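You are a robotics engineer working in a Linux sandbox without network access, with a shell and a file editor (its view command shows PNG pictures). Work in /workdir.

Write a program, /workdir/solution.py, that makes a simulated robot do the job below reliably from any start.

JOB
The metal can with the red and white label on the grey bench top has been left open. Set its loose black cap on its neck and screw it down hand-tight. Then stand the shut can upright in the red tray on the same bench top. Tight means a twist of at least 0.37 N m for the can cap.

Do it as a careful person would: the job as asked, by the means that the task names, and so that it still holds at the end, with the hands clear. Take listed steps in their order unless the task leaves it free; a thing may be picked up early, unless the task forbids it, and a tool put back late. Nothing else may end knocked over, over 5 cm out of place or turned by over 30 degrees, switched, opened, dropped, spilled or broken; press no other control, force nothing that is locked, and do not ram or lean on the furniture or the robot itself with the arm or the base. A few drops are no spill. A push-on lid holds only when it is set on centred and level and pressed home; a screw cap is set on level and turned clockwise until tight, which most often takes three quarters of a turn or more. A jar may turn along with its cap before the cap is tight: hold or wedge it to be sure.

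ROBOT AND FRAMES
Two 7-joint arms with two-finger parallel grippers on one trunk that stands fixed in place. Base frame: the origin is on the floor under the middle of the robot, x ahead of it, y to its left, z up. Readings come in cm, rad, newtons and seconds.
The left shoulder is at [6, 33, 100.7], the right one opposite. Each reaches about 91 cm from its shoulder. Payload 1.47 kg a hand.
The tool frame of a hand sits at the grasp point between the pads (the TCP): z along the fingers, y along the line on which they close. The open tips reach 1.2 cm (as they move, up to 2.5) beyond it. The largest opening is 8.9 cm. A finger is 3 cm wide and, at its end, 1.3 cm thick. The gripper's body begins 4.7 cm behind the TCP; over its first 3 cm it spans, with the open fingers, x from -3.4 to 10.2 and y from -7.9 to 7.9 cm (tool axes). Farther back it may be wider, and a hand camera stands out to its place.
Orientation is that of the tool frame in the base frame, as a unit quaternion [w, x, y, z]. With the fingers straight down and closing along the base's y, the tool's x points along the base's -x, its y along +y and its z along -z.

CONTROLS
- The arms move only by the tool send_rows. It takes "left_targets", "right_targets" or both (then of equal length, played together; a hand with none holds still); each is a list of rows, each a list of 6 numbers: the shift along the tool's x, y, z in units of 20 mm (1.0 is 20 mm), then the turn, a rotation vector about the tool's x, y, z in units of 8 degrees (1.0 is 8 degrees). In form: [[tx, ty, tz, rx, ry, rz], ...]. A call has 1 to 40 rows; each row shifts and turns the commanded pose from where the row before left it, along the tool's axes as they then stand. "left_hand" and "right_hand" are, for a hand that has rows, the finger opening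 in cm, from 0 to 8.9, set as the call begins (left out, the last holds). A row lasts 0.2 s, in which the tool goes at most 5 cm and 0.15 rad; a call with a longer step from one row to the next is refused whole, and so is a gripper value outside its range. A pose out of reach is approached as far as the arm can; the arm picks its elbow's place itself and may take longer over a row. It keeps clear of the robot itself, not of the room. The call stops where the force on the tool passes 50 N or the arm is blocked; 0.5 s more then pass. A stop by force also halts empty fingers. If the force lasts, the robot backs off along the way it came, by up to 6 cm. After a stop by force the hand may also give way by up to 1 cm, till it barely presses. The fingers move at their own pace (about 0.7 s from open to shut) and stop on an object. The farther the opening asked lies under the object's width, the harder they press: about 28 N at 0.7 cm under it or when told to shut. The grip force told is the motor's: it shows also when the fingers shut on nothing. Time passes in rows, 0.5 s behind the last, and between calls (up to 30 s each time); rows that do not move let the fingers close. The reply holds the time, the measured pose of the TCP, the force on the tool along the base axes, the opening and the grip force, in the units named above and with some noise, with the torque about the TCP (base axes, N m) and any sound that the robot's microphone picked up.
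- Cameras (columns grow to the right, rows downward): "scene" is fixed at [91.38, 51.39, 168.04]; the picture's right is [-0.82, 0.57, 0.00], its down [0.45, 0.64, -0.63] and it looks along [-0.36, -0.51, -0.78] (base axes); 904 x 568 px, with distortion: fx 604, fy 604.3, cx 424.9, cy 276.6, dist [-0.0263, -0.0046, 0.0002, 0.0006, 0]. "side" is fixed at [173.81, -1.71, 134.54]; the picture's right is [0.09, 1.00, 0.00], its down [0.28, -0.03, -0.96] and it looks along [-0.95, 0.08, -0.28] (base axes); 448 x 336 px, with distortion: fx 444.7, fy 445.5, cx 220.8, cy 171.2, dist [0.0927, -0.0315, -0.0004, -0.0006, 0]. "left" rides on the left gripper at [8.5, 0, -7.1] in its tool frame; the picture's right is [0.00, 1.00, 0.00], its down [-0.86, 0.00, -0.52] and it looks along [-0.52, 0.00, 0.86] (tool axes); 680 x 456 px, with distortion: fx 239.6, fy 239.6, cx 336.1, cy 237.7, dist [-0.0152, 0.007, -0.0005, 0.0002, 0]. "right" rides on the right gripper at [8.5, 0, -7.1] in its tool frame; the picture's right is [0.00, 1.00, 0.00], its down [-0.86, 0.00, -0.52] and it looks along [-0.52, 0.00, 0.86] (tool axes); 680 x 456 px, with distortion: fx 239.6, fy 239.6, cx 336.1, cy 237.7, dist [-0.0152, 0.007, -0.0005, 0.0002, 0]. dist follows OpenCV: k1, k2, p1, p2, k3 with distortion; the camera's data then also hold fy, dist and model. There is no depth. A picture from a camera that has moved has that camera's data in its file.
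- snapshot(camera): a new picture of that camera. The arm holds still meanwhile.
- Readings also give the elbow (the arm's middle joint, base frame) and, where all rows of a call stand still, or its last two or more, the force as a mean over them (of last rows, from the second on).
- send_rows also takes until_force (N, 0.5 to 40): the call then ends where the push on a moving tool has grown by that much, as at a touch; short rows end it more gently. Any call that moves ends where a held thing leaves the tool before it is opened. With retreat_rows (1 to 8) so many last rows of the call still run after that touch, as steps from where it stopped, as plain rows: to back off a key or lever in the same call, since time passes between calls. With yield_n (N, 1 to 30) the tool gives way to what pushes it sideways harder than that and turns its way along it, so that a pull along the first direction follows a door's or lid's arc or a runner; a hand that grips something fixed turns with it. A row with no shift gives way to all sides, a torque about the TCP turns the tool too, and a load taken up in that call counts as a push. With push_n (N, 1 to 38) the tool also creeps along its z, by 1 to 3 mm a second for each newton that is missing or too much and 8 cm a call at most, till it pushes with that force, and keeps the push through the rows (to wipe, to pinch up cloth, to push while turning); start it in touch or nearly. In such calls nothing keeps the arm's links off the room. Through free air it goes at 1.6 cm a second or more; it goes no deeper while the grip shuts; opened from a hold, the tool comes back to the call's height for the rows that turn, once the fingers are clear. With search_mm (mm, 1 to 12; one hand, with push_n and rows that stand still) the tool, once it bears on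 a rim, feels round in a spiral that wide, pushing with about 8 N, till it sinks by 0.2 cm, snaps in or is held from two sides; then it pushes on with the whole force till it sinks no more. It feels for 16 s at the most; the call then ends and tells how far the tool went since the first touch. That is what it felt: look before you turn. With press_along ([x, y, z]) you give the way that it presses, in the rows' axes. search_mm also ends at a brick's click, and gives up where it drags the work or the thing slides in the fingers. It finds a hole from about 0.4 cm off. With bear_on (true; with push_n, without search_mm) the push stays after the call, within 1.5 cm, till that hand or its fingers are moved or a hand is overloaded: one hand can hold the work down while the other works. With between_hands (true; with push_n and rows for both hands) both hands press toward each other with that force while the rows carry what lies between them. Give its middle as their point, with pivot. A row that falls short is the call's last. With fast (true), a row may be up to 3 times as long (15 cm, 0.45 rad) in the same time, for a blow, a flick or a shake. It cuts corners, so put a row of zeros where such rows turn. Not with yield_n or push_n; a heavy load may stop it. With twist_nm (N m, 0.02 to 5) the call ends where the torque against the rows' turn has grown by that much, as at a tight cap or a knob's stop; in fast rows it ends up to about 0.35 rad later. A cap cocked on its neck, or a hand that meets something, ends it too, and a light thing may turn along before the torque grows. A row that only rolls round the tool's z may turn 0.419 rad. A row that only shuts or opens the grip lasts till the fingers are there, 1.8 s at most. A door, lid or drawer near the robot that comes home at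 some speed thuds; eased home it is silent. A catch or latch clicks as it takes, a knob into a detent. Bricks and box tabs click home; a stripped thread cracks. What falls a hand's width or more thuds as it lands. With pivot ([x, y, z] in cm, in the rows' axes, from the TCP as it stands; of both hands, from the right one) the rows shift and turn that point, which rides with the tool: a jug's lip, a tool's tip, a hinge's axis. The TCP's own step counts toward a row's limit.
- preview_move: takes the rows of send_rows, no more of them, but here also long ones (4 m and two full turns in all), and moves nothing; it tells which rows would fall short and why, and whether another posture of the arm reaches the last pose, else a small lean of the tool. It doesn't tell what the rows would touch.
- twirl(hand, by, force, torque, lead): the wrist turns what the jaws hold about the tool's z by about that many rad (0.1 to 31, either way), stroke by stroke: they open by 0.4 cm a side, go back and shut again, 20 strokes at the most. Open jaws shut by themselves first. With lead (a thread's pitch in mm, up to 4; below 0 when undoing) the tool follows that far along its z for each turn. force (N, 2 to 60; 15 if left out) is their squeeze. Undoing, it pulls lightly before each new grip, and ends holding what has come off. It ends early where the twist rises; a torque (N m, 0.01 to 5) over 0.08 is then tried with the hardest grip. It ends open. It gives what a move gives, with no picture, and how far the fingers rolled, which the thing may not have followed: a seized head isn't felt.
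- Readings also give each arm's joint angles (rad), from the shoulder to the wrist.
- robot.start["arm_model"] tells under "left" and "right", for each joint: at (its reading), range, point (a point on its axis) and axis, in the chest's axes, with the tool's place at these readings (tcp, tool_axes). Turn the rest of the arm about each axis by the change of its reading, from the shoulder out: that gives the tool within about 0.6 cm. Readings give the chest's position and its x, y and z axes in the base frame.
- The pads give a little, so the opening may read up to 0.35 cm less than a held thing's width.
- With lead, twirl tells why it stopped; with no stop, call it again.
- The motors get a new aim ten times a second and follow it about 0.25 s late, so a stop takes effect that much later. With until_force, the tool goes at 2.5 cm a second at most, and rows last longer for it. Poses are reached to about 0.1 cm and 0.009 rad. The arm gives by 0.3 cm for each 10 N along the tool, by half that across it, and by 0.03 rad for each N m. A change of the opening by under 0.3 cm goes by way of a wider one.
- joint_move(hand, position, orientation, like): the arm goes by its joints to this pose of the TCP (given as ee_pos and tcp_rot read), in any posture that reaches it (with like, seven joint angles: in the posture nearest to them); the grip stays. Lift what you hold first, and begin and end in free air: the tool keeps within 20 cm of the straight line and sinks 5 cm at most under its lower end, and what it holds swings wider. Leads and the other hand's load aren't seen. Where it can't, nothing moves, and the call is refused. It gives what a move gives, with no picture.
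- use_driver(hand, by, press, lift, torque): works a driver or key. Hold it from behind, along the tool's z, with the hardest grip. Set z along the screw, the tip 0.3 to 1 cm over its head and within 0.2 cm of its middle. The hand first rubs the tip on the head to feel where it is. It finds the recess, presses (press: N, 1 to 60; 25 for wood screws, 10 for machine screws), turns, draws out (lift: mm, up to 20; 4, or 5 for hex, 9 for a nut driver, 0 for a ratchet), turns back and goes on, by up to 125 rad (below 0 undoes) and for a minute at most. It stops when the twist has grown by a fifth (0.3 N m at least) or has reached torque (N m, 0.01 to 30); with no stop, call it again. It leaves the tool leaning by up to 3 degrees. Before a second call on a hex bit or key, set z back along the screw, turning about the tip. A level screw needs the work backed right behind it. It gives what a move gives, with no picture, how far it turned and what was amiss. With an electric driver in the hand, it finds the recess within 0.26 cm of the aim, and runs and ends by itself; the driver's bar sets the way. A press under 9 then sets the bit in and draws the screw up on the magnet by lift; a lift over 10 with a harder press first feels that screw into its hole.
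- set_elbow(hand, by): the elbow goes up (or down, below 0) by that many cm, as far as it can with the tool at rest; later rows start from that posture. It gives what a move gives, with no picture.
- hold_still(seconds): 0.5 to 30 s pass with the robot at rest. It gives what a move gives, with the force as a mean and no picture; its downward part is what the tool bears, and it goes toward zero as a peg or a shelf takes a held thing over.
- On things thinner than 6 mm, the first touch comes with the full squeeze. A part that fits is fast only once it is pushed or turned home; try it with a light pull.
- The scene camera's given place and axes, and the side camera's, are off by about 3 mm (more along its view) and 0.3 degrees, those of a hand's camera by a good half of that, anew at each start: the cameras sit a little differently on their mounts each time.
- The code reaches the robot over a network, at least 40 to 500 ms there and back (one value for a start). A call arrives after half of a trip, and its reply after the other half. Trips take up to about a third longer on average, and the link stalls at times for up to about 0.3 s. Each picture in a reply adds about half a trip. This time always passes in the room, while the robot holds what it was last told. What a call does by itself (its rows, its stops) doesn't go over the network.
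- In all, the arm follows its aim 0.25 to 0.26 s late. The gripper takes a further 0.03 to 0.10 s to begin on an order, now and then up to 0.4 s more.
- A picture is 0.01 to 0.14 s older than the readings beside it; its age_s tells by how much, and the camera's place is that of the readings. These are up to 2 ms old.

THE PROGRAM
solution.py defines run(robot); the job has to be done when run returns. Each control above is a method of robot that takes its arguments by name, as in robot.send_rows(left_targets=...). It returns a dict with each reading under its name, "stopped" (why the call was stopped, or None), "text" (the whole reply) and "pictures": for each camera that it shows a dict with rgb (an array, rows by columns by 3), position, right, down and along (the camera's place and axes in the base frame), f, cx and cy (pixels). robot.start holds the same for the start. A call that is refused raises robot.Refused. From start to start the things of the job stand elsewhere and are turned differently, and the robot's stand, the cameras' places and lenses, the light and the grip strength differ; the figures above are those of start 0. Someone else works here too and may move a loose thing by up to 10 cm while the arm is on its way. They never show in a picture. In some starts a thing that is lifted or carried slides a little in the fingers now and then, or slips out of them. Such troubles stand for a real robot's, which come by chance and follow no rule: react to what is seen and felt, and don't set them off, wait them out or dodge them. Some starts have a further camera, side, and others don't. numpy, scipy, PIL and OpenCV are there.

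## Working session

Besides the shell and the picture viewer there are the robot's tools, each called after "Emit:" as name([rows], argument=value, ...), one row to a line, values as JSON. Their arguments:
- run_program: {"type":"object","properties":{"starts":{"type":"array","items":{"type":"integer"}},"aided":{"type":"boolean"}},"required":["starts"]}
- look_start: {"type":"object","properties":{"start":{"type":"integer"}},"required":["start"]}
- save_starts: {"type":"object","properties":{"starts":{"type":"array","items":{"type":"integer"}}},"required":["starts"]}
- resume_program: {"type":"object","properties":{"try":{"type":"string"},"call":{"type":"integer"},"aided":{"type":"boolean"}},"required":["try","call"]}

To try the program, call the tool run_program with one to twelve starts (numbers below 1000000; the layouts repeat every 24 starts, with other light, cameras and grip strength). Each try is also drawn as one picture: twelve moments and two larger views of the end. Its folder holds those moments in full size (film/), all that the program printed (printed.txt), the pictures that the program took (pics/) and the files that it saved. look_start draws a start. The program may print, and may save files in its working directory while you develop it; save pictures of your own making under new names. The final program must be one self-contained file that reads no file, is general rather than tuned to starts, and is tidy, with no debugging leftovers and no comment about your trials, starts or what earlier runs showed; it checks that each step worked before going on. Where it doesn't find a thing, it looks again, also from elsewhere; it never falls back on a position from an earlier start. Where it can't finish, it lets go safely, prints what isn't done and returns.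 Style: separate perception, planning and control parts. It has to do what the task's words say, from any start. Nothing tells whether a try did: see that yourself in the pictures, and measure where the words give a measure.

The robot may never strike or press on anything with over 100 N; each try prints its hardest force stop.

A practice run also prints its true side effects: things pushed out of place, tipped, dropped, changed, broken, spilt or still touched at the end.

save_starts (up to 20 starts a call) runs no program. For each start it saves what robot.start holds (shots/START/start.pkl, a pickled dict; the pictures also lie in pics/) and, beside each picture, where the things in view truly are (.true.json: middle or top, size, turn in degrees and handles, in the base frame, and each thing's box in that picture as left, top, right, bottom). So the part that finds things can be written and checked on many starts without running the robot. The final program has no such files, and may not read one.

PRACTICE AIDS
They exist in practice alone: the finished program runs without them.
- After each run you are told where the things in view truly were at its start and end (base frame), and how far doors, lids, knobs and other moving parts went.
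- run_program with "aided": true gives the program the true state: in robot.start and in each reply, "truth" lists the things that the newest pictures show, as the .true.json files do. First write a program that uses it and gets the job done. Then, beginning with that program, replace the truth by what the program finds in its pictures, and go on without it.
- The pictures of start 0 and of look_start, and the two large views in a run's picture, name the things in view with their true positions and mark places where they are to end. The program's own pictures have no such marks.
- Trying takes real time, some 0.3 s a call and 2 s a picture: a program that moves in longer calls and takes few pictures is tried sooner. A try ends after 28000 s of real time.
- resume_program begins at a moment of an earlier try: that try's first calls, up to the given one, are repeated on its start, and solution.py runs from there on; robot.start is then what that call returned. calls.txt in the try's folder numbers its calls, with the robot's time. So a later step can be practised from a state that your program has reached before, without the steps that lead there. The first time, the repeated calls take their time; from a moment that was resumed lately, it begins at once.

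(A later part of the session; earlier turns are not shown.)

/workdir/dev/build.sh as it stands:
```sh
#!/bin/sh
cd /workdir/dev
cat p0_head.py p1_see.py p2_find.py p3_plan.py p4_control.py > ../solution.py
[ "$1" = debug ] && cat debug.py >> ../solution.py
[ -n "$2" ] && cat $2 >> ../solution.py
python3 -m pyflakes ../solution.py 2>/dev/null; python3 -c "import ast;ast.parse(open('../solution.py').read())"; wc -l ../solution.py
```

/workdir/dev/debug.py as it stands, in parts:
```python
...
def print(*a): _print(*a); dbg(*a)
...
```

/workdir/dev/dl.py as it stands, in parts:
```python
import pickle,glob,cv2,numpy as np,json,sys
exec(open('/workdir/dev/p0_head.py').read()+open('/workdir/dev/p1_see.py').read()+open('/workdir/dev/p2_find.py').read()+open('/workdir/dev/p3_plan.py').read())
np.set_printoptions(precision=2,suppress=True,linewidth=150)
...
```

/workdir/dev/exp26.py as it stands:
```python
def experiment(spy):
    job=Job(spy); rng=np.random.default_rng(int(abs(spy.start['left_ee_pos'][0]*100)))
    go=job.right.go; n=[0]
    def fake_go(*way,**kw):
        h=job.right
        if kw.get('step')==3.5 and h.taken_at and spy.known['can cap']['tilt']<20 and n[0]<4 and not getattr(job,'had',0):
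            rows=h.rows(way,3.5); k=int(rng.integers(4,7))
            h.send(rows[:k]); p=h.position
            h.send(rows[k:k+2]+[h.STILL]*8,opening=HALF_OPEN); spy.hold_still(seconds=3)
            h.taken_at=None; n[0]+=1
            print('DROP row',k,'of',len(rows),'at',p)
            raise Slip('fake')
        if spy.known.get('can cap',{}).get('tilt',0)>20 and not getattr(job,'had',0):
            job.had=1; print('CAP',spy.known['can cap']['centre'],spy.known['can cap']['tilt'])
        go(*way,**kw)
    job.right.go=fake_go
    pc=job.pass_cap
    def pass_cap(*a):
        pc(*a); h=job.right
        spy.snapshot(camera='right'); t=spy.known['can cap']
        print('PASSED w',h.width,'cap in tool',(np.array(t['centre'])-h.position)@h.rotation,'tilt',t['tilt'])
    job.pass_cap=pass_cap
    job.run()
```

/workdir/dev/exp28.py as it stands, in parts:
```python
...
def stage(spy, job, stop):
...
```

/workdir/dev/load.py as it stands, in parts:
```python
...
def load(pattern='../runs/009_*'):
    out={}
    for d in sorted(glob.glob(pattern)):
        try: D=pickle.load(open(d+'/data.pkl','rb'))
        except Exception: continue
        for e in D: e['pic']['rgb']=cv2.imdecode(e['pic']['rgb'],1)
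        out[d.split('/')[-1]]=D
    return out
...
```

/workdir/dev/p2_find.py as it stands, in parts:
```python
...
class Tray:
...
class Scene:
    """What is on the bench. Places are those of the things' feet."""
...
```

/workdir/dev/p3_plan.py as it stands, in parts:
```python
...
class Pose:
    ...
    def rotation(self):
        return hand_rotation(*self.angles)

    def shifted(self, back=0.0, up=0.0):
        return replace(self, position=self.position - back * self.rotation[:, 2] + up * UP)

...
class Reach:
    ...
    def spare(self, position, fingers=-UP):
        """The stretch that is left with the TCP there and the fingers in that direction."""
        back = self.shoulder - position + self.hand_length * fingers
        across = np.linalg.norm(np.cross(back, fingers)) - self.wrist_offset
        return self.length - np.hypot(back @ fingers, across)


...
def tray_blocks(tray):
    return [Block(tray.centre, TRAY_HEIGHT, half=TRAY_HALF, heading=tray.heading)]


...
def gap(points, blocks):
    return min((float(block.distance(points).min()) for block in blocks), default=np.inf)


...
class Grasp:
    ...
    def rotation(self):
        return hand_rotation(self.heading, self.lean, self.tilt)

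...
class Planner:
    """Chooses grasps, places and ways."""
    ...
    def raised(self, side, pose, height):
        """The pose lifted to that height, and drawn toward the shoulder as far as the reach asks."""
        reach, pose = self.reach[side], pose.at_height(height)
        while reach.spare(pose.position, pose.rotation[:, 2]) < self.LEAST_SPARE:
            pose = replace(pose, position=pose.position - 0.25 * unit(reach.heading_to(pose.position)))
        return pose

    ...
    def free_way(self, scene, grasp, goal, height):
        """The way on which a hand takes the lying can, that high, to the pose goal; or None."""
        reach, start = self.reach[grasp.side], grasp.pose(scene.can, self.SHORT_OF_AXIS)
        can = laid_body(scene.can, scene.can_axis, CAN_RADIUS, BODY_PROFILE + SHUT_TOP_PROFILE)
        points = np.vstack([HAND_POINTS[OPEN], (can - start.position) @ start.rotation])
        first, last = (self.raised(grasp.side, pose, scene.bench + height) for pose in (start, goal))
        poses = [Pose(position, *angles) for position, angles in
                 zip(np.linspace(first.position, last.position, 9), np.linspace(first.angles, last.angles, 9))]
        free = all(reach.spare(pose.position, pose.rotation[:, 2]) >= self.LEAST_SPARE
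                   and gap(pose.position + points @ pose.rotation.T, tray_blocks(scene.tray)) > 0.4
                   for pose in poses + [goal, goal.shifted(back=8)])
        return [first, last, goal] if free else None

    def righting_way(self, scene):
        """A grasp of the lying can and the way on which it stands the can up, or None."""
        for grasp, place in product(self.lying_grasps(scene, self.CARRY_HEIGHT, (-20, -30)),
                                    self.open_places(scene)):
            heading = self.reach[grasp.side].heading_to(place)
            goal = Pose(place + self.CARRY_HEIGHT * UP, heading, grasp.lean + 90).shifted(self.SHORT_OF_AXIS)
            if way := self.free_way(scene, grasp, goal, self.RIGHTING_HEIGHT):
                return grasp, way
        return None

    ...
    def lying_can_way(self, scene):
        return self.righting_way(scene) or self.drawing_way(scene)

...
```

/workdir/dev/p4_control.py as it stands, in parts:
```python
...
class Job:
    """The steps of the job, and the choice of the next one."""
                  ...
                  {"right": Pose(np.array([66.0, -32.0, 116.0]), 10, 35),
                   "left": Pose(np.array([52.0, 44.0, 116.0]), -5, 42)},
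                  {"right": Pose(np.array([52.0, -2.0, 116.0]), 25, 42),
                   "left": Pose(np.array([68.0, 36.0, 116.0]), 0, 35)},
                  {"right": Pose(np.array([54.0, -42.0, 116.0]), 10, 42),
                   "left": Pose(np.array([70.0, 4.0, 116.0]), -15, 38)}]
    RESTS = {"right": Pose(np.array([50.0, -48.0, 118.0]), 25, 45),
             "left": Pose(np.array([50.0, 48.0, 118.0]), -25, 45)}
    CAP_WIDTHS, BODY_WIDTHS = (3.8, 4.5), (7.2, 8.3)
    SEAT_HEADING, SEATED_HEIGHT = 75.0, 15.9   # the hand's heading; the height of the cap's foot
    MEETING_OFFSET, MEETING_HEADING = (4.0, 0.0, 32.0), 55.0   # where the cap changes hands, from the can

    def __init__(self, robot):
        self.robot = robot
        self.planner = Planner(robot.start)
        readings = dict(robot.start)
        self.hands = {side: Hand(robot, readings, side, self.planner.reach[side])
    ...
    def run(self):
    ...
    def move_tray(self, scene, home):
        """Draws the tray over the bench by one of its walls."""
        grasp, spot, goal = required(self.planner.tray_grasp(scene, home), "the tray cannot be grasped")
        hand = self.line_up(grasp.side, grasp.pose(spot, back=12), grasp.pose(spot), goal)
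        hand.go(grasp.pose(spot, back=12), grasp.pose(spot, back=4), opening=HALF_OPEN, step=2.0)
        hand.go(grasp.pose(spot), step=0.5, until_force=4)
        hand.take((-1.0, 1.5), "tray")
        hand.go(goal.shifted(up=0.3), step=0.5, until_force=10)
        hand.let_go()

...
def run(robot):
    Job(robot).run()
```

```bash
cd /workdir/dev; python3 - <<'E'
s=open('p3_plan.py').read()
old=s[s.index("        first, last = (self.raised(grasp.side, pose, scene.bench + height)"):s.index("    def righting_way")]
new='''        positions, angles = np.linspace(start.position, goal.position, 9), np.linspace(start.angles, goal.angles, 9)
        way = [self.raised(grasp.side, Pose(position, *turn), scene.bench + height)
               for position, turn in zip(positions, angles)] + [goal]
        free = all(reach.spare(pose.position, pose.rotation[:, 2]) >= self.LEAST_SPARE
                   and gap(pose.position + points @ pose.rotation.T, tray_blocks(scene.tray)) > 0.4
                   for pose in way + [goal.shifted(back=8)])
        return way if free else None

'''
new='''        steps = np.linspace([*start.position, *start.angles], [*goal.position, *goal.angles], 9)
        way = [self.raised(grasp.side, Pose(step[:3], *step[3:]), scene.bench + height) for step in steps]
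        free = all(reach.spare(pose.position, pose.rotation[:, 2]) >= self.LEAST_SPARE
                   and gap(pose.position + points @ pose.rotation.T, tray_blocks(scene.tray)) > 0.4
                   for pose in way + [goal, goal.shifted(back=8)])
        return way + [goal] if free else None

'''
open('p3_plan.py','w').write(s.replace(old,new))
E
cat > t_488b.py <<'E'
from dl import *
st=pickle.load(open('/workdir/runs/063_start488/data.pkl','rb'))['start']
pl=Planner(st)
sc=Scene(80.,60.25,Tray(np.array([75.78,22.57,80.]),116.2),np.array([81.71,10.16,80.]),can_axis=263.3)
g,w=pl.lying_can_way(sc); print(g)
for p in w: print(p.position,p.angles)
E
python3 t_488b.py; time python3 t_right2.py
```

```text
Grasp(side='right', heading=np.float64(-96.69999999999996), lean=-30, height=4.0, short=-10.2, tilt=20, room=0.0)
[80.31 -0.25 93.5 ] [-96.7 -30.   20. ]
[77.8  -1.88 93.5 ] [-82.02 -18.75  17.5 ]
[75.74 -3.3  93.5 ] [-67.33  -7.5   15.  ]
[75.06 -4.11 93.5 ] [-52.65   3.75  12.5 ]
[76.46 -4.07 93.5 ] [-37.97  15.    10.  ]
[78.09 -3.96 93.5 ] [-23.28  26.25   7.5 ]
[77.65 -4.7  93.5 ] [-8.6 37.5  5. ]
[77.21 -5.44 93.5 ] [ 6.08 48.75  2.5 ]
[76.76 -6.18 93.5 ] [20.77 60.    0.  ]
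[76.76 -6.18 90.5 ] [20.77 60.    0.  ]
Counter({'right': 135, 'draw': 63, 'aside': 10, 'none': 2}) max t 5.134671662999999
none 0.2s [77.97 12.28] 27 -0.0 59.5
none 0.2s [85.53  5.46] -97 11.8 59.5
real	1m48.570s
user	3m31.896s
sys	0m0.348s
```

```bash
cd /workdir/dev; sed -e '/^def experiment/,$d' exp28.py > exp32.py; cat >> exp32.py <<'E'
def experiment(spy):
    job=Job(spy); stage(spy,job,False)
    real=job.planner.lying_can_way; n=[0]
    def lying_can_way(scene):
        n[0]+=1
        return None if n[0]==1 else real(scene)
    job.planner.lying_can_way=lying_can_way
    job.run()
E
./build.sh debug exp32.py
```

```text
1724 ../solution.py
```

Emit:
run_program(starts=[496,497,498,499,500,501], aided=true)

```text
start 496: the program ran to its end; ended at 1029 s after 362 calls; force stops 0; side effects: stock tipped; picture: runs/064_start496/film.png
truly, at the start (base frame, cm): empty cement can middle [76.7, -3.3, 88.4], turned 129.0 degrees; red parts tray middle [74.3, 34.0, 84.2], turned 67.0 degrees
truly, at the end (base frame, cm): empty cement can middle [90.0, 6.0, 84.0], turned 25.0 degrees; red parts tray middle [70.3, 32.9, 84.2], turned 67.0 degrees
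truly, parts that move: left out button slides from 0 (shut) to 4 (open) mm: -0 at the start, -0 to -0 on the way, -0 at the end; enabling button slides from 0 (shut) to 4 (open) mm: -0 at the start, -0 to -0 on the way, -0 at the end
The cap is tightened to 0.64 N m.
TIP toward -58 from [70.71 14.16 80.  ]
LIES [87.1, 14.8, 84.0] 90 -51
Setback: fake
Setback: what the right hand held has slipped
Setback: the lying can cannot be grasped
Setback: the lying can cannot be grasped
Setback: the lying can cannot be grasped
Not done: the shut can lies on its side on the bench, not in the tray.

start 497: the program ran to its end; ended at 723 s after 280 calls; force stops 0; side effects: none; picture: runs/064_start497/film.png
truly, at the start (base frame, cm): empty cement can middle [78.4, -8.7, 88.4], turned -73.0 degrees; red parts tray middle [72.4, 19.6, 84.2], turned -90.0 degrees
truly, at the end (base frame, cm): empty cement can middle [72.7, 19.3, 88.8], turned -133.0 degrees; red parts tray middle [72.7, 19.5, 84.2], turned -89.0 degrees; can cap middle [72.7, 19.3, 96.8], turned -54.0 degrees
truly, parts that move: left out button slides from 0 (shut) to 4 (open) mm: -0 at the start, -0 to -0 on the way, -0 at the end; enabling button slides from 0 (shut) to 4 (open) mm: -0 at the start, -0 to -0 on the way, -0 at the end; mode switch turns from 0 (shut) to 60 (open) degrees: 0 at the start, 0 to 0 on the way, 0 at the end
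The cap is tightened to 0.66 N m.
TIP toward -108 from [71.34 -1.   80.01]
LIES [56.3, 2.2, 83.9] 91 -146
Setback: fake
Done: the can is shut tight and stands in the tray.

start 498: the program ran to its end; ended at 616 s after 301 calls; force stops 0; side effects: none; picture: runs/064_start498/film.png
truly, at the start (base frame, cm): empty cement can middle [77.5, -6.4, 88.4], turned -7.0 degrees; red parts tray middle [70.8, 30.5, 84.2], turned 23.0 degrees
truly, at the end (base frame, cm): empty cement can middle [71.1, 30.6, 88.8], turned 98.0 degrees; red parts tray middle [70.9, 30.6, 84.2], turned 24.0 degrees; can cap middle [71.1, 30.6, 96.8], turned 114.0 degrees
truly, parts that move: left out button slides from 0 (shut) to 4 (open) mm: -0 at the start, -0 to -0 on the way, -0 at the end; enabling button slides from 0 (shut) to 4 (open) mm: -0 at the start, -0 to -0 on the way, -0 at the end; mode switch turns from 0 (shut) to 60 (open) degrees: 0 at the start, 0 to 0 on the way, 0 at the end
The cap is tightened to 0.62 N m.
TIP toward -114 from [76.2  15.5  80.03]
LIES [65.3, 13.2, 84.0] 90 -141
Setback: fake
Done: the can is shut tight and stands in the tray.

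start 499: the program ran to its end; ended at 882 s after 324 calls; force stops 0; side effects: none; picture: runs/064_start499/film.png
truly, at the start (base frame, cm): empty cement can middle [73.2, -9.8, 88.4], turned -108.0 degrees; red parts tray middle [74.0, 10.7, 84.2], turned -151.0 degrees; can cap middle [72.0, -20.0, 80.8], turned -90.0 degrees
truly, at the end (base frame, cm): empty cement can middle [74.0, 10.7, 88.8], turned -106.0 degrees; red parts tray middle [74.0, 10.6, 84.2], turned -150.0 degrees; can cap middle [74.0, 10.7, 96.8], turned 9.0 degrees
truly, parts that move: left out button slides from 0 (shut) to 4 (open) mm: -0 at the start, -0 to -0 on the way, -0 at the end; left in button slides from 0 (shut) to 4 (open) mm: -0 at the start, -0 to -0 on the way, -0 at the end; right out button slides from 0 (shut) to 4 (open) mm: -0 at the start, -0 to -0 on the way, -0 at the end; right in button slides from 0 (shut) to 4 (open) mm: -0 at the start, -0 to -0 on the way, -0 at the end
The cap is tightened to 0.61 N m.
TIP toward 32 from [76.93 -5.36 80.  ]
LIES [85.3, -0.9, 84.0] 90 29
Setback: fake
Done: the can is shut tight and stands in the tray.

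start 500: the program ran to its end; ended at 747 s after 331 calls; force stops 0; side effects: none; picture: runs/064_start500/film.png
truly, at the start (base frame, cm): empty cement can middle [80.6, 3.9, 88.4], turned -59.0 degrees; red parts tray middle [67.6, 31.8, 84.2], turned -152.0 degrees
truly, at the end (base frame, cm): empty cement can middle [67.5, 31.8, 88.8], turned -27.0 degrees; red parts tray middle [67.6, 31.8, 84.2], turned -152.0 degrees; can cap middle [67.5, 31.8, 96.8], turned 41.0 degrees
truly, parts that move: left out button slides from 0 (shut) to 4 (open) mm: -0 at the start, -0 to -0 on the way, -0 at the end; enabling button slides from 0 (shut) to 4 (open) mm: -0 at the start, -0 to -0 on the way, -0 at the end; mode switch turns from 0 (shut) to 60 (open) degrees: 0 at the start, 0 to 0 on the way, 0 at the end
The cap is tightened to 0.62 N m.
TIP toward -17 from [70.58 16.07 80.  ]
LIES [81.3, 12.4, 84.0] 90 -18
Setback: fake
Done: the can is shut tight and stands in the tray.

start 501: the program ran to its end; ended at 739 s after 312 calls; force stops 0; side effects: none; picture: runs/064_start501/film.png
truly, at the start (base frame, cm): empty cement can middle [83.6, -5.4, 88.4], turned 32.0 degrees; red parts tray middle [70.7, 18.8, 84.2], turned 69.0 degrees
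truly, at the end (base frame, cm): empty cement can middle [70.8, 19.2, 88.8], turned 49.0 degrees; red parts tray middle [70.9, 18.9, 84.2], turned 70.0 degrees; can cap middle [70.8, 19.2, 96.8], turned 26.0 degrees
truly, parts that move: left out button slides from 0 (shut) to 4 (open) mm: -0 at the start, -0 to -0 on the way, -0 at the end; enabling button slides from 0 (shut) to 4 (open) mm: -0 at the start, -0 to -0 on the way, -0 at the end; mode switch turns from 0 (shut) to 60 (open) degrees: 0 at the start, 0 to 0 on the way, 0 at the end
The cap is tightened to 0.63 N m.
TIP toward -2 from [66.71 -1.15 80.01]
LIES [78.3, -1.8, 84.0] 90 -3
Setback: fake
Done: the can is shut tight and stands in the tray.
```

```bash
cd /workdir; sed -n '/^TIP/,$p' runs/064_start496/log.txt | grep -v "snap\|find_t" | cut -c1-230 | head -120
```

```text
TIP toward -58 from [70.71 14.16 80.  ]
  #150 [355] l send_ 9  p=[73.65  8.29 91.66] F=[ 0. -0. -2.] Tz=0.0 w=7.89 q=[-0.   1.   1.   1.3 -1.8  1.5  1.1] ez=114  
        TRUE ment can [73.8, 9.3, 90.2] 36 130.0
        TRUE can cap [76.2, 5.3, 96.6] 36 13.0
  #151 [357] l send_ 3 {'left_hand': 8.9} p=[73.66  8.32 91.7 ] F=[-1.  0.  0.] Tz=0.02 w=8.84 q=[-0.   1.   1.   1.3 -1.8  1.5  1.1] ez=114  ['heard: thud']
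        TRUE ment can [80.1, 8.4, 85.5] 85 43.0
        TRUE can cap [85.2, 2.3, 86.2] 85 -2.0
  #152 [359] l send_ 7  p=[68.16  3.96 97.4 ] F=[-0.  0. -0.] Tz=-0.04 w=8.84 q=[ 0.   0.9  1.1  1.4 -1.7  1.6  1.1] ez=117  
        TRUE ment can [87.1, 14.8, 84.0] 90 -141.0
        TRUE can cap [92.1, 8.6, 84.0] 90 -142.0
  #153 [364] r hold_ 0 {'seconds': 4} p=[ 50.   -48.01 118.08] F=[ 0.  0. -0.] Tz=-0.01 w=8.88 q=[-1.7  1.6  2.4  2.  -1.2  1.6  0.1] ez=104  
LIES [87.1, 14.8, 84.0] 90 -51
Setback: fake
== clear_hands
  #155 [366] r joint 0  p=[ 49.99 -47.96 117.94] F=[ 0.  1. -1.] Tz=-0.05 w=8.88 q=[-2.2  1.   2.2  2.1 -0.6  1.  -0.3] ez=118  
  #156 [368] r set_e 0 {'by': np.float64(-14.120000000000005)} p=[ 50.06 -47.99 118.04] F=[0. 2. 0.] Tz=0.01 w=8.88 q=[-1.7  1.6  2.4  2.  -1.2  1.6  0. ] ez=104  
  #157 [369] l send_ 6  p=[ 63.46  -0.04 102.37] F=[0. 0. 0.] Tz=0.02 w=8.84 q=[ 0.1  0.9  1.2  1.3 -1.6  1.8  1.1] ez=118  
  #158 [370] l send_ 1  p=[ 63.38  -0.01 105.05] F=[-0.  0. -0.] Tz=-0.02 w=8.84 q=[ 0.1  0.8  1.2  1.3 -1.6  1.8  1. ] ez=119  
  #159 [376] l send_ 18 {'left_hand': 8.9} p=[ 49.79  47.8  117.87] F=[ 0.  1. -0.] Tz=-0.01 w=8.84 q=[-1.8  1.5  2.4  2.  -1.1  1.5  0. ] ez=105  
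  #160 [377] l joint 0  p=[ 50.1   47.93 118.  ] F=[ 0. -0.  0.] Tz=0.04 w=8.84 q=[-2.2  1.   2.2  2.1 -0.5  1.  -0.3] ez=118  
  #161 [379] l set_e 0 {'by': np.float64(-14.129999999999995)} p=[ 50.06  47.91 117.96] F=[ 1. -1.  0.] Tz=0.03 w=8.84 q=[-1.7  1.6  2.4  2.  -1.2  1.6  0.1] ez=104  
== survey
  #162 [382] r send_ 10  p=[ 53.96 -19.87 116.23] F=[-0.  1.  1.] Tz=0.0 w=8.88 q=[-1.3  1.1  2.3  2.1 -1.3  1.4  0.8] ez=116  
  #163 [384] l send_ 9  p=[ 53.93  23.94 115.99] F=[-0. -0.  0.] Tz=0.02 w=8.84 q=[-1.4  1.2  2.3  2.1 -1.4  1.4  0.8] ez=116  
      read_scene -> None (2.5s)
  #166 [390] r send_ 6  p=[ 66.   -32.13 115.82] F=[ 0.  1. -0.] Tz=-0.03 w=8.88 q=[-1.2  1.1  2.1  1.7 -1.3  1.4  0.5] ez=116  
  #167 [392] l send_ 7  p=[ 51.9   44.14 115.7 ] F=[-0. -0.  0.] Tz=-0.02 w=8.84 q=[-1.7  1.5  2.4  2.2 -1.4  1.5  0.5] ez=108  
      read_scene -> None (4.9s)
  #170 [401] r send_ 12  p=[ 51.99  -2.14 116.09] F=[0. 0. 0.] Tz=0.02 w=8.88 q=[-0.9  0.9  2.1  1.9 -1.3  1.3  0.9] ez=120  
  #171 [403] l send_ 6  p=[ 68.23  35.92 116.02] F=[ 0.  0. -0.] Tz=-0.04 w=8.84 q=[-1.1  1.1  2.   1.6 -1.4  1.5  0.6] ez=116  
      read_scene -> None (6.7s)
  #174 [414] r send_ 14  p=[ 54.07 -41.85 115.94] F=[ 0. -0. -1.] Tz=0.02 w=8.88 q=[-1.6  1.4  2.3  2.1 -1.4  1.5  0.5] ez=108  
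  #175 [417] l send_ 11  p=[ 69.92   4.09 116.07] F=[0. 0. 0.] Tz=-0.02 w=8.84 q=[-0.4  1.   1.7  1.3 -1.5  1.4  0.7] ez=118  
      find_lying_can -> (array([81.85, 21.24, 80.  ]), np.float64(308.70066773909514)) (30.6s)
      read_scene -> Scene(bench=np.float64(80.0), edge=60.0, tray=Tray(centre=array([74.31, 33.89, 80.02]), heading=np.float64(67.11064649423689)), can=array([81.85, 21.24, 80.  ]), cap=None, cap_axis=None, can_axis=np.float64(308
== right_can
== move_tray
  #178 [450] r send_ 3  p=[ 50.12 -48.05 117.93] F=[ 0.  0. -0.] Tz=-0.04 w=8.88 q=[-1.7  1.6  2.4  2.  -1.2  1.6  0. ] ez=103  
  #179 [452] l send_ 8  p=[ 66.69  24.85 110.01] F=[-1. -0. -0.] Tz=-0.01 w=8.84 q=[-0.4  1.   1.6  0.7 -1.2  2.   0.1] ez=117  
      preview every row is in reach
  #180 [456] l send_ 10 {'left_hand': 6.2} p=[66.59 24.49 92.28] F=[ 0. -1.  0.] Tz=0.0 w=6.19 q=[-0.7  1.3  1.7  1.4 -1.3  1.7  0.3] ez=110  
        TRUE rts tray [70.4, 28.9, 84.2] 0 68.0
  #181 [458] l send_ 9 {'until_force': 4} p=[66.47 24.55 88.15] F=[-0.  0.  0.] Tz=-0.01 w=6.19 q=[-0.7  1.3  1.6  1.4 -1.3  1.7  0.4] ez=108  
  #182 [460] l send_ 4 {'left_hand': 0.0} p=[66.48 24.56 88.14] F=[-0.  0. -0.] Tz=-0.01 w=0.01 q=[-0.7  1.3  1.6  1.4 -1.3  1.7  0.4] ez=108  
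  #183 [463] l send_ 9 {'until_force': 10} p=[66.7  28.82 88.5 ] F=[-0.  0.  0.] Tz=0.01 w=0.01 q=[-0.8  1.3  1.6  1.4 -1.3  1.7  0.3] ez=108  
  #184 [465] l send_ 3 {'left_hand': 6.2} p=[66.68 28.8  88.51] F=[-0.  1.  0.] Tz=0.03 w=6.22 q=[-0.8  1.3  1.6  1.4 -1.3  1.7  0.3] ez=108  
== clear_hands
  #185 [467] r joint 0  p=[ 49.98 -47.95 118.02] F=[-1.  0.  0.] Tz=-0.01 w=8.88 q=[-2.2  1.   2.2  2.1 -0.5  1.  -0.3] ez=118  
  #186 [468] r set_e 0 {'by': np.float64(-13.909999999999997)} p=[ 50.   -47.99 118.01] F=[-0.  0. -0.] Tz=0.02 w=8.88 q=[-1.7  1.6  2.4  2.  -1.2  1.5  0. ] ez=104  
  #187 [470] l send_ 6  p=[66.67 28.88 96.49] F=[-0. -0.  0.] Tz=-0.01 w=6.22 q=[-0.7  1.2  1.7  1.3 -1.3  1.8  0.3] ez=112  
  #188 [472] l send_ 3  p=[ 66.79  28.9  105.05] F=[0. 0. 0.] Tz=-0.01 w=6.22 q=[-0.6  1.1  1.7  1.  -1.2  1.9  0.2] ez=115  
  #189 [475] l send_ 10 {'left_hand': 8.9} p=[ 49.98  47.61 117.98] F=[-0.  1. -0.] Tz=-0.01 w=8.91 q=[-1.7  1.6  2.4  2.  -1.2  1.6  0.1] ez=104  
  #190 [477] l joint 0  p=[ 49.96  47.97 117.99] F=[ 0. -0. -0.] Tz=0.02 w=8.91 q=[-2.2  1.   2.2  2.1 -0.5  1.  -0.3] ez=118  
  #191 [479] l set_e 0 {'by': np.float64(-13.850000000000009)} p=[ 49.97  47.97 118.01] F=[-0. -0.  0.] Tz=-0.05 w=8.91 q=[-1.7  1.6  2.4  2.  -1.2  1.5  0. ] ez=105  
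== survey
  #192 [482] r send_ 10  p=[ 54.01 -20.03 115.89] F=[-1.  0.  0.] Tz=0.03 w=8.88 q=[-1.3  1.1  2.3  2.1 -1.3  1.3  0.8] ez=117  
  #193 [484] l send_ 9  p=[ 53.93  23.99 116.05] F=[-1.  1. -1.] Tz=-0.05 w=8.91 q=[-1.4  1.1  2.3  2.1 -1.3  1.3  0.8] ez=117  
      read_scene -> None (2.1s)
  #196 [489] r send_ 6  p=[ 66.07 -32.05 115.93] F=[-0.  0. -0.] Tz=-0.03 w=8.88 q=[-1.2  1.1  2.   1.7 -1.3  1.4  0.5] ez=117  
  #197 [491] l send_ 7  p=[ 51.92  43.9  115.79] F=[-0.  0.  0.] Tz=0.0 w=8.91 q=[-1.7  1.4  2.3  2.2 -1.3  1.4  0.5] ez=109  
      read_scene -> None (4.6s)
  #200 [500] r send_ 12  p=[ 51.97  -2.04 116.2 ] F=[ 1.  1. -0.] Tz=-0.03 w=8.88 q=[-0.9  0.9  2.1  1.9 -1.3  1.2  0.9] ez=122  
  #201 [503] l send_ 6  p=[ 68.16  36.28 116.24] F=[1. 1. 1.] Tz=0.02 w=8.91 q=[-1.2  1.1  2.   1.6 -1.4  1.4  0.6] ez=117  
  #202 [504] l send_ 1  p=[ 67.92  35.84 115.96] F=[-0. -1.  1.] Tz=0.01 w=8.91 q=[-1.2  1.1  2.   1.6 -1.4  1.4  0.6] ez=117  
      read_scene -> None (5.8s)
  #205 [515] r send_ 14  p=[ 54.03 -41.87 115.97] F=[0. 1. 1.] Tz=-0.01 w=8.88 q=[-1.7  1.4  2.3  2.1 -1.3  1.4  0.4] ez=109  
  #206 [518] l send_ 11  p=[ 70.04   4.1  115.71] F=[ 0.  0. -1.] Tz=-0.02 w=8.91 q=[-0.4  1.   1.7  1.3 -1.4  1.4  0.7] ez=118  
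      find_lying_can -> (array([81.79, 21.28, 80.  ]), np.float64(308.8264434433975)) (29.4s)
      read_scene -> Scene(bench=np.float64(80.0), edge=60.0, tray=Tray(centre=array([70.37, 28.78, 80.02]), heading=np.float64(67.40040945072276)), can=array([81.79, 21.28, 80.  ]), cap=None, cap_axis=None, can_axis=np.float64(308
== right_can
== move_tray
  #209 [550] r send_ 3  p=[ 49.95 -47.9  117.97] F=[0. 0. 0.] Tz=-0.01 w=8.88 q=[-1.7  1.6  2.4  2.  -1.2  1.5  0. ] ez=105  
  #210 [553] l send_ 6  p=[ 62.7   19.47 110.07] F=[-1.  0.  0.] Tz=0.0 w=8.91 q=[-0.4  1.   1.7  1.  -1.1  2.   0.3] ez=118  
      preview every row is in reach
  #211 [557] l send_ 10 {'left_hand': 6.2} p=[62.6  19.39 92.29] F=[-1. -0. -0.] Tz=-0.01 w=6.2 q=[-0.7  1.2  1.7  1.5 -1.2  1.7  0.5] ez=111  
  #212 [559] l send_ 9 {'until_force': 4} p=[62.85 19.65 88.28] F=[-0.  0. -0.] Tz=-0.01 w=6.2 q=[-0.7  1.3  1.6  1.6 -1.3  1.6  0.5] ez=109  
  #213 [561] l send_ 4 {'left_hand': 0.0} p=[62.85 19.67 88.38] F=[-0. -0.  2.] Tz=0.01 w=0.47 q=[-0.7  1.3  1.6  1.6 -1.3  1.6  0.5] ez=110  
        TRUE rts tray [70.5, 29.1, 84.3] 0 67.0
  #214 [564] l send_ 8 {'until_force': 10} p=[62.67 23.43 88.4 ] F=[-2. -1.  3.] Tz=-0.07 w=0.52 q=[-0.8  1.3  1.6  1.6 -1.3  1.6  0.4] ez=110  
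        TRUE rts tray [70.3, 32.9, 84.3] 0 67.0
  #215 [566] l send_ 3 {'left_hand': 6.2} p=[62.72 23.52 88.34] F=[ 0.  0. -0.] Tz=0.0 w=6.23 q=[-0.8  1.3  1.6  1.6 -1.3  1.6  0.4] ez=109  
== clear_hands
  #216 [567] r joint 0  p=[ 50.   -47.99 117.96] F=[ 0.  0. -0.] Tz=-0.01 w=8.88 q=[-2.2  1.   2.2  2.1 -0.5  1.  -0.3] ez=118  
  #217 [569] r set_e 0 {'by': np.float64(-14.189999999999998)} p=[ 50.   -48.02 117.98] F=[0. 1. 0.] Tz=0.0 w=8.88 q=[-1.7  1.6  2.4  2.  -1.2  1.6  0. ] ez=104  
  #218 [571] l send_ 6  p=[62.71 23.67 96.19] F=[ 0.  0. -0.] Tz=-0.02 w=6.23 q=[-0.8  1.2  1.7  1.5 -1.2  1.7  0.4] ez=113  
  #219 [572] l send_ 3  p=[ 62.72  23.66 105.17] F=[-0.  1.  0.] Tz=-0.02 w=6.23 q=[-0.7  1.1  1.8  1.3 -1.1  1.9  0.3] ez=116  
  #220 [575] l send_ 11 {'left_hand': 8.9} p=[ 50.06  48.15 117.91] F=[0. 0. 1.] Tz=0.02 w=8.88 q=[-1.7  1.6  2.4  2.  -1.2  1.6  0. ] ez=104  
  #221 [577] l joint 0  p=[ 50.02  47.97 117.98] F=[-1.  0.  1.] Tz=0.02 w=8.88 q=[-2.2  1.   2.2  2.1 -0.5  1.  -0.3] ez=118  
  #222 [578] l set_e 0 {'by': np.float64(-13.89)} p=[ 50.03  48.03 118.04] F=[ 0.  0. -1.] Tz=0.01 w=8.88 q=[-1.7  1.6  2.4  2.  -1.2  1.5  0. ] ez=105  
== survey
  #223 [582] r send_ 10  p=[ 54.13 -20.17 115.97] F=[-0. -1.  0.] Tz=-0.05 w=8.88 q=[-1.3  1.1  2.3  2.1 -1.3  1.4  0.8] ez=116  
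  #224 [585] l send_ 9  p=[ 53.9   24.01 116.02] F=[-0.  1.  0.] Tz=0.0 w=8.88 q=[-1.4  1.1  2.3  2.1 -1.3  1.3  0.8] ez=117  
      read_scene -> None (2.3s)
  #227 [590] r send_ 6  p=[ 65.96 -31.79 115.92] F=[-0. -1.  0.] Tz=-0.03 w=8.88 q=[-1.2  1.1  2.   1.7 -1.3  1.4  0.5] ez=116  
  #228 [593] l send_ 7  p=[ 52.05  43.99 115.95] F=[-0. -0.  0.] Tz=-0.01 w=8.88 q=[-1.7  1.4  2.3  2.2 -1.3  1.4  0.5] ez=110  
      read_scene -> None (3.3s)
  #231 [600] r send_ 11  p=[ 51.91  -2.14 115.89] F=[ 1. -1.  0.] Tz=0.03 w=8.88 q=[-0.9  0.9  2.1  2.  -1.4  1.3  0.9] ez=120  
  #232 [602] l send_ 6  p=[ 68.12  36.11 115.94] F=[-0.  1. -0.] Tz=0.04 w=8.88 q=[-1.2  1.   2.   1.6 -1.4  1.4  0.6] ez=117  
      read_scene -> None (5.5s)
  #235 [612] r send_ 14  p=[ 53.76 -41.86 115.78] F=[-1.  1. -0.] Tz=-0.03 w=8.88 q=[-1.6  1.4  2.3  2.1 -1.3  1.5  0.5] ez=108  
  #236 [616] l send_ 11  p=[ 69.97   4.04 116.03] F=[-1. -2. -0.] Tz=0.03 w=8.88 q=[-0.4  0.9  1.7  1.3 -1.4  1.4  0.7] ez=118  
      find_lying_can -> (array([81.75, 21.29, 80.  ]), np.float64(308.90412988738734)) (26.7s)
      read_scene -> Scene(bench=np.float64(80.0), edge=60.0, tray=Tray(centre=array([70.32, 32.79, 79.96]), heading=np.float64(66.91680376964959)), can=array([81.75, 21.29, 80.  ]), cap=None, cap_axis=None, can_axis=np.float64(308
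== right_can
  #239 [648] r send_ 3  p=[ 50.15 -48.08 118.01] F=[-0. -1.  0.] Tz=0.0 w=8.88 q=[-1.7  1.6  2.4  2.  -1.2  1.6  0. ] ez=104  
  #240 [651] l send_ 8  p=[ 77.81  19.12 110.02] F=[ 1. -0.  1.] Tz=-0.01 w=8.88 q=[-0.3  1.   1.6  0.8 -1.4  1.5 -0.4] ez=115  
      preview every row is in reach
  #241 [653] l send_ 5 {'left_hand': 8.9} p=[77.67 19.31 95.81] F=[-1.  0.  0.] Tz=-0.02 w=8.88 q=[-0.5  1.2  1.5  1.3 -1.5  1.3 -0.2] ez=111  
  #243 [655] l send_ 3  p=[80.52 19.37 90.39] F=[ 0. -1.  0.] Tz=0.01 w=8.88 q=[-0.4  1.3  1.5  1.1 -1.6  1.3 -0.2] ez=108  
  #244 [658] l send_ 7 {'until_force': 4} p=[83.11 19.32 84.52] F=[ 1.  0. -0.] Tz=-0.02 w=8.88 q=[-0.3  1.4  1.4  1.  -1.6  1.2 -0.3] ez=105  
  #245 [660] l send_ 4 {'left_hand': 0.0} p=[83.07 19.32 84.49] F=[-0.  1.  0.] Tz=-0.01 w=7.91 q=[-0.3  1.4  1.4  1.  -1.6  1.2 -0.3] ez=105  
  #246 [666] l send_ 25  p=[69.   -1.48 85.86] F=[ 0. -1.  3.] Tz=0.03 w=7.79 q=[-0.2  1.3  1.4  1.4 -1.7  1.3  0.3] ez=108  
        TRUE ment can [73.1, -5.0, 83.9] 90 -140.0
        TRUE can cap [78.4, -11.0, 83.8] 90 -139.0
  #247 [667] l send_ 5 {'until_force': 3} p=[69.   -1.46 85.86] F=[-1.  0.  1.] Tz=0.01 w=7.79 q=[-0.2  1.3  1.4  1.4 -1.7  1.3  0.3] ez=108 stopped in row 2 (left hand): the force on the tool changed by as much as was asked; the 
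  #248 [668] l send_ 3 {'left_hand': 8.9} p=[69.   -1.45 85.86] F=[-0.  0.  1.] Tz=-0.01 w=8.94 q=[-0.2  1.3  1.4  1.4 -1.7  1.3  0.3] ez=108  
== clear_hands
  #249 [670] r joint 0  p=[ 49.96 -47.98 118.  ] F=[ 1. -0.  0.] Tz=0.0 w=8.88 q=[-2.2  1.   2.2  2.1 -0.6  1.  -0.3] ez=118  
  #250 [672] r set_e 0 {'by': np.float64(-13.939999999999998)} p=[ 49.98 -47.95 118.02] F=[0. 1. 0.] Tz=0.0 w=8.88 q=[-1.7  1.6  2.4  2.  -1.2  1.5  0. ] ez=105  
  #251 [674] l send_ 6  p=[65.72 -1.43 93.27] F=[1. 0. 0.] Tz=0.0 w=8.94 q=[-0.3  1.2  1.5  1.5 -1.6  1.4  0.3] ez=112  
```

View /workdir/runs/064_start496/film.png

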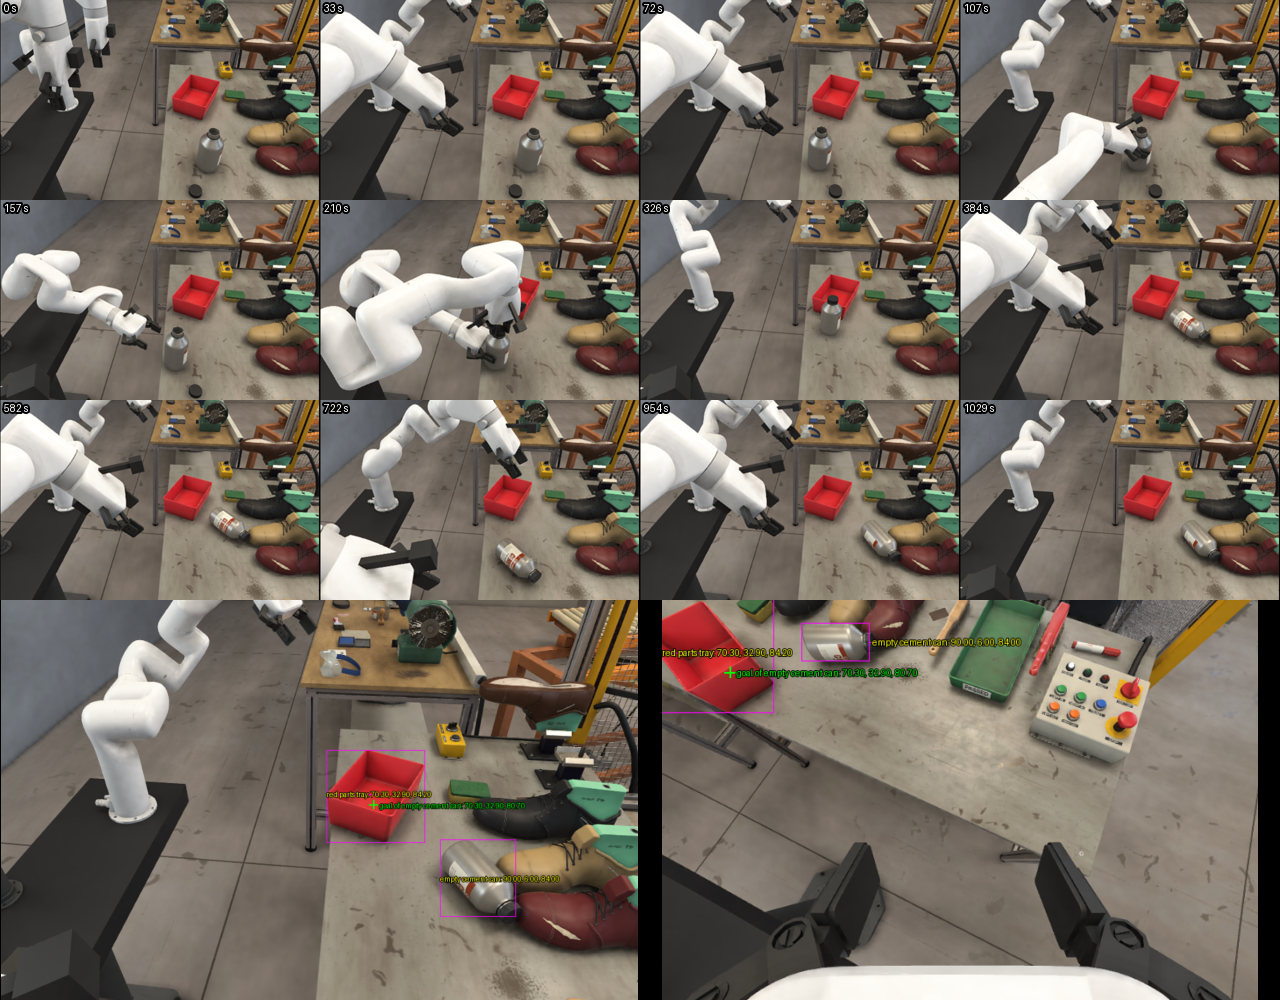

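```bash
cd /workdir; sed -n '/#251 /,$p' runs/064_start496/log.txt | grep -v "snap\|find_t" | cut -c1-260 | sed -n '20,60p'; grep -h -A12 "^== move_tray" runs/0[56]*/log.txt | grep "_hand': 0.0" | grep -o "w=[0-9.-]*" | tr '\n' ' '
```

```text
== right_can
  #272 [752] l send_ 17  p=[ 50.    47.81 118.2 ] F=[-0.  0.  0.] Tz=0.03 w=8.94 q=[-1.7  1.6  2.4  2.  -1.2  1.5  0. ] ez=105  
  #273 [756] r send_ 14  p=[ 69.8  -13.71 109.99] F=[-0. -0.  0.] Tz=-0.03 w=8.88 q=[-0.3  1.1  1.6  0.7 -0.8  1.7  1.4] ez=115  
      preview every row is in reach
  #274 [758] r send_ 6 {'right_hand': 8.9} p=[ 73.81 -12.68  95.46] F=[-1.  0. -0.] Tz=0.0 w=8.88 q=[-0.4  1.3  1.5  0.9 -0.9  1.4  1.3] ez=109  
  #276 [760] r send_ 2  p=[ 74.45 -10.12  90.37] F=[-0.  1. -0.] Tz=-0.01 w=8.88 q=[-0.3  1.4  1.5  0.9 -0.9  1.3  1.3] ez=107  
  #277 [760] r send_ 1  p=[74.41 -9.96 90.06] F=[ 0.  0. -0.] Tz=0.02 w=8.88 q=[-0.3  1.4  1.5  0.9 -0.9  1.3  1.3] ez=107  
  #278 [762] r send_ 1  p=[74.45 -9.99 90.3 ] F=[ 0. -1.  0.] Tz=-0.03 w=8.88 q=[-0.3  1.4  1.5  0.9 -0.9  1.3  1.3] ez=107  
  #279 [765] r send_ 7 {'until_force': 4} p=[74.53 -6.95 84.46] F=[0. 0. 1.] Tz=0.0 w=8.88 q=[-0.3  1.4  1.4  0.9 -1.   1.2  1.4] ez=104  
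  #280 [767] r send_ 4 {'right_hand': 0.0} p=[74.53 -6.98 84.46] F=[-0. -0. -1.] Tz=-0.01 w=7.92 q=[-0.3  1.4  1.4  0.9 -1.   1.2  1.4] ez=104  
  #281 [770] r send_ 31  p=[74.   -5.98 93.48] F=[-0.  1.  1.] Tz=-0.03 w=0.02 q=[-0.2  1.3  1.4  0.8 -0.9  1.4  1.3] ez=109 stopped in row 11 (right hand): the held thing left the tool; the commanded pose is now th 
        TRUE ment can [87.4, 4.6, 84.0] 90 28.0
        TRUE can cap [91.1, -2.4, 84.0] 90 -152.0
Setback: what the right hand held has slipped
== clear_hands
  #282 [772] r send_ 3 {'right_hand': 6.2} p=[74.11 -6.17 93.45] F=[ 1. -0.  1.] Tz=0.0 w=6.25 q=[-0.2  1.3  1.4  0.8 -0.9  1.4  1.3] ez=109  
        TRUE ment can [90.0, 6.0, 84.0] 90 25.0
        TRUE can cap [93.4, -1.2, 84.0] 90 -154.0
  #283 [774] r send_ 6  p=[ 73.7   -9.3  100.78] F=[-0.  0.  0.] Tz=0.02 w=6.25 q=[-0.1  1.2  1.4  0.6 -0.9  1.5  1.3] ez=112  
  #284 [775] r send_ 2  p=[ 73.55  -9.19 102.87] F=[-1.  0. -0.] Tz=0.03 w=6.25 q=[ 0.   1.2  1.3  0.4 -0.9  1.7  1.2] ez=111  
  #285 [780] r send_ 16 {'right_hand': 8.9} p=[ 50.16 -47.84 118.09] F=[-0.  0.  1.] Tz=-0.02 w=8.88 q=[-1.8  1.4  2.3  2.  -1.   1.4 -0. ] ez=108  
  #286 [781] r joint 0  p=[ 50.06 -47.97 117.98] F=[ 0.  0. -0.] Tz=0.03 w=8.88 q=[-2.2  1.   2.2  2.1 -0.6  1.  -0.3] ez=118  
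  #287 [783] r set_e 0 {'by': np.float64(-14.240000000000009)} p=[ 50.07 -47.93 117.99] F=[ 0. -0. -0.] Tz=0.01 w=8.88 q=[-1.7  1.6  2.4  2.  -1.2  1.6  0. ] ez=104  
  #288 [784] l joint 0  p=[ 50.07  47.96 118.01] F=[1. 0. 0.] Tz=0.0 w=8.94 q=[-2.2  1.   2.2  2.1 -0.6  1.  -0.3] ez=118  
  #289 [786] l set_e 0 {'by': np.float64(-13.950000000000003)} p=[ 50.06  47.9  117.99] F=[-0. -1.  0.] Tz=0.01 w=8.94 q=[-1.7  1.6  2.4  2.  -1.1  1.5  0. ] ez=105  
== survey
  #290 [790] r send_ 10  p=[ 53.97 -20.16 116.05] F=[1. 0. 0.] Tz=0.0 w=8.88 q=[-1.3  1.1  2.3  2.1 -1.4  1.4  0.8] ez=116  
  #291 [793] l send_ 9  p=[ 54.13  24.18 116.07] F=[0. 0. 1.] Tz=-0.03 w=8.94 q=[-1.4  1.1  2.3  2.1 -1.3  1.3  0.8] ez=116  
      read_scene -> None (2.2s)
  #294 [799] r send_ 6  p=[ 66.3  -31.79 116.07] F=[ 0. -0.  1.] Tz=-0.03 w=8.88 q=[-1.1  1.1  2.   1.6 -1.3  1.4  0.5] ez=116  
  #295 [801] l send_ 7  p=[ 51.95  44.12 115.9 ] F=[ 1.  0. -1.] Tz=0.0 w=8.94 q=[-1.7  1.4  2.3  2.2 -1.3  1.4  0.5] ez=109  
      read_scene -> None (4.6s)
  #298 [810] r send_ 12  p=[ 51.76  -2.09 115.99] F=[1. 0. 0.] Tz=0.0 w=8.88 q=[-0.9  0.9  2.1  2.  -1.4  1.3  0.9] ez=120  
  #299 [812] l send_ 6  p=[ 68.01  35.96 116.06] F=[ 0. -1.  1.] Tz=-0.01 w=8.94 q=[-1.2  1.   2.   1.6 -1.4  1.4  0.6] ez=117  
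      read_scene -> None (7.4s)
  #302 [824] r send_ 14  p=[ 54.01 -42.05 115.88] F=[-0.  1.  0.] Tz=0.0 w=8.88 q=[-1.6  1.5  2.3  2.1 -1.4  1.5  0.5] ez=108  
  #303 [827] l send_ 11  p=[ 69.95   3.81 116.15] F=[ 0. -0.  0.] Tz=0.03 w=8.94 q=[-0.4  1.   1.7  1.3 -1.4  1.4  0.7] ez=118  
      find_lying_can -> (array([86.37, 13.39, 80.01]), np.float64(295.79933539437314)) (32.8s)
      read_scene -> Scene(bench=np.float64(80.0), edge=60.0, tray=Tray(centre=array([70.33, 32.82, 79.95]), heading=np.float64(66.79408450713031)), can=array([86.37, 13.39, 80.01]), cap=None, cap_axis=None, can_axis=np.float64(295.79933539437314)) (42.0s)
== right_can
Setback: the lying can cannot be grasped
w=0.46 w=0.01 w=0.47 w=0.46 w=0.54 w=0.46 w=0.46 w=0.47 w=0.44 w=0.45 w=0.49 w=0.0 w=0.46 
```

```bash
cd /workdir/dev; sed -i 's/hand.take((-1.0, 1.5), "tray")/hand.take(self.WALL_WIDTHS, "tray")/; s/    CAP_WIDTHS, BODY_WIDTHS = (3.8, 4.5), (7.2, 8.3)/    CAP_WIDTHS, BODY_WIDTHS, WALL_WIDTHS = (3.8, 4.5), (7.2, 8.3), (0.2, 1.5)/' p4_control.py; grep -n WALL_W p4_control.py; ./build.sh debug exp26.py
```

```text
196:    CAP_WIDTHS, BODY_WIDTHS, WALL_WIDTHS = (3.8, 4.5), (7.2, 8.3), (0.2, 1.5)
371:        hand.take(self.WALL_WIDTHS, "tray")
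1709 ../solution.py
```

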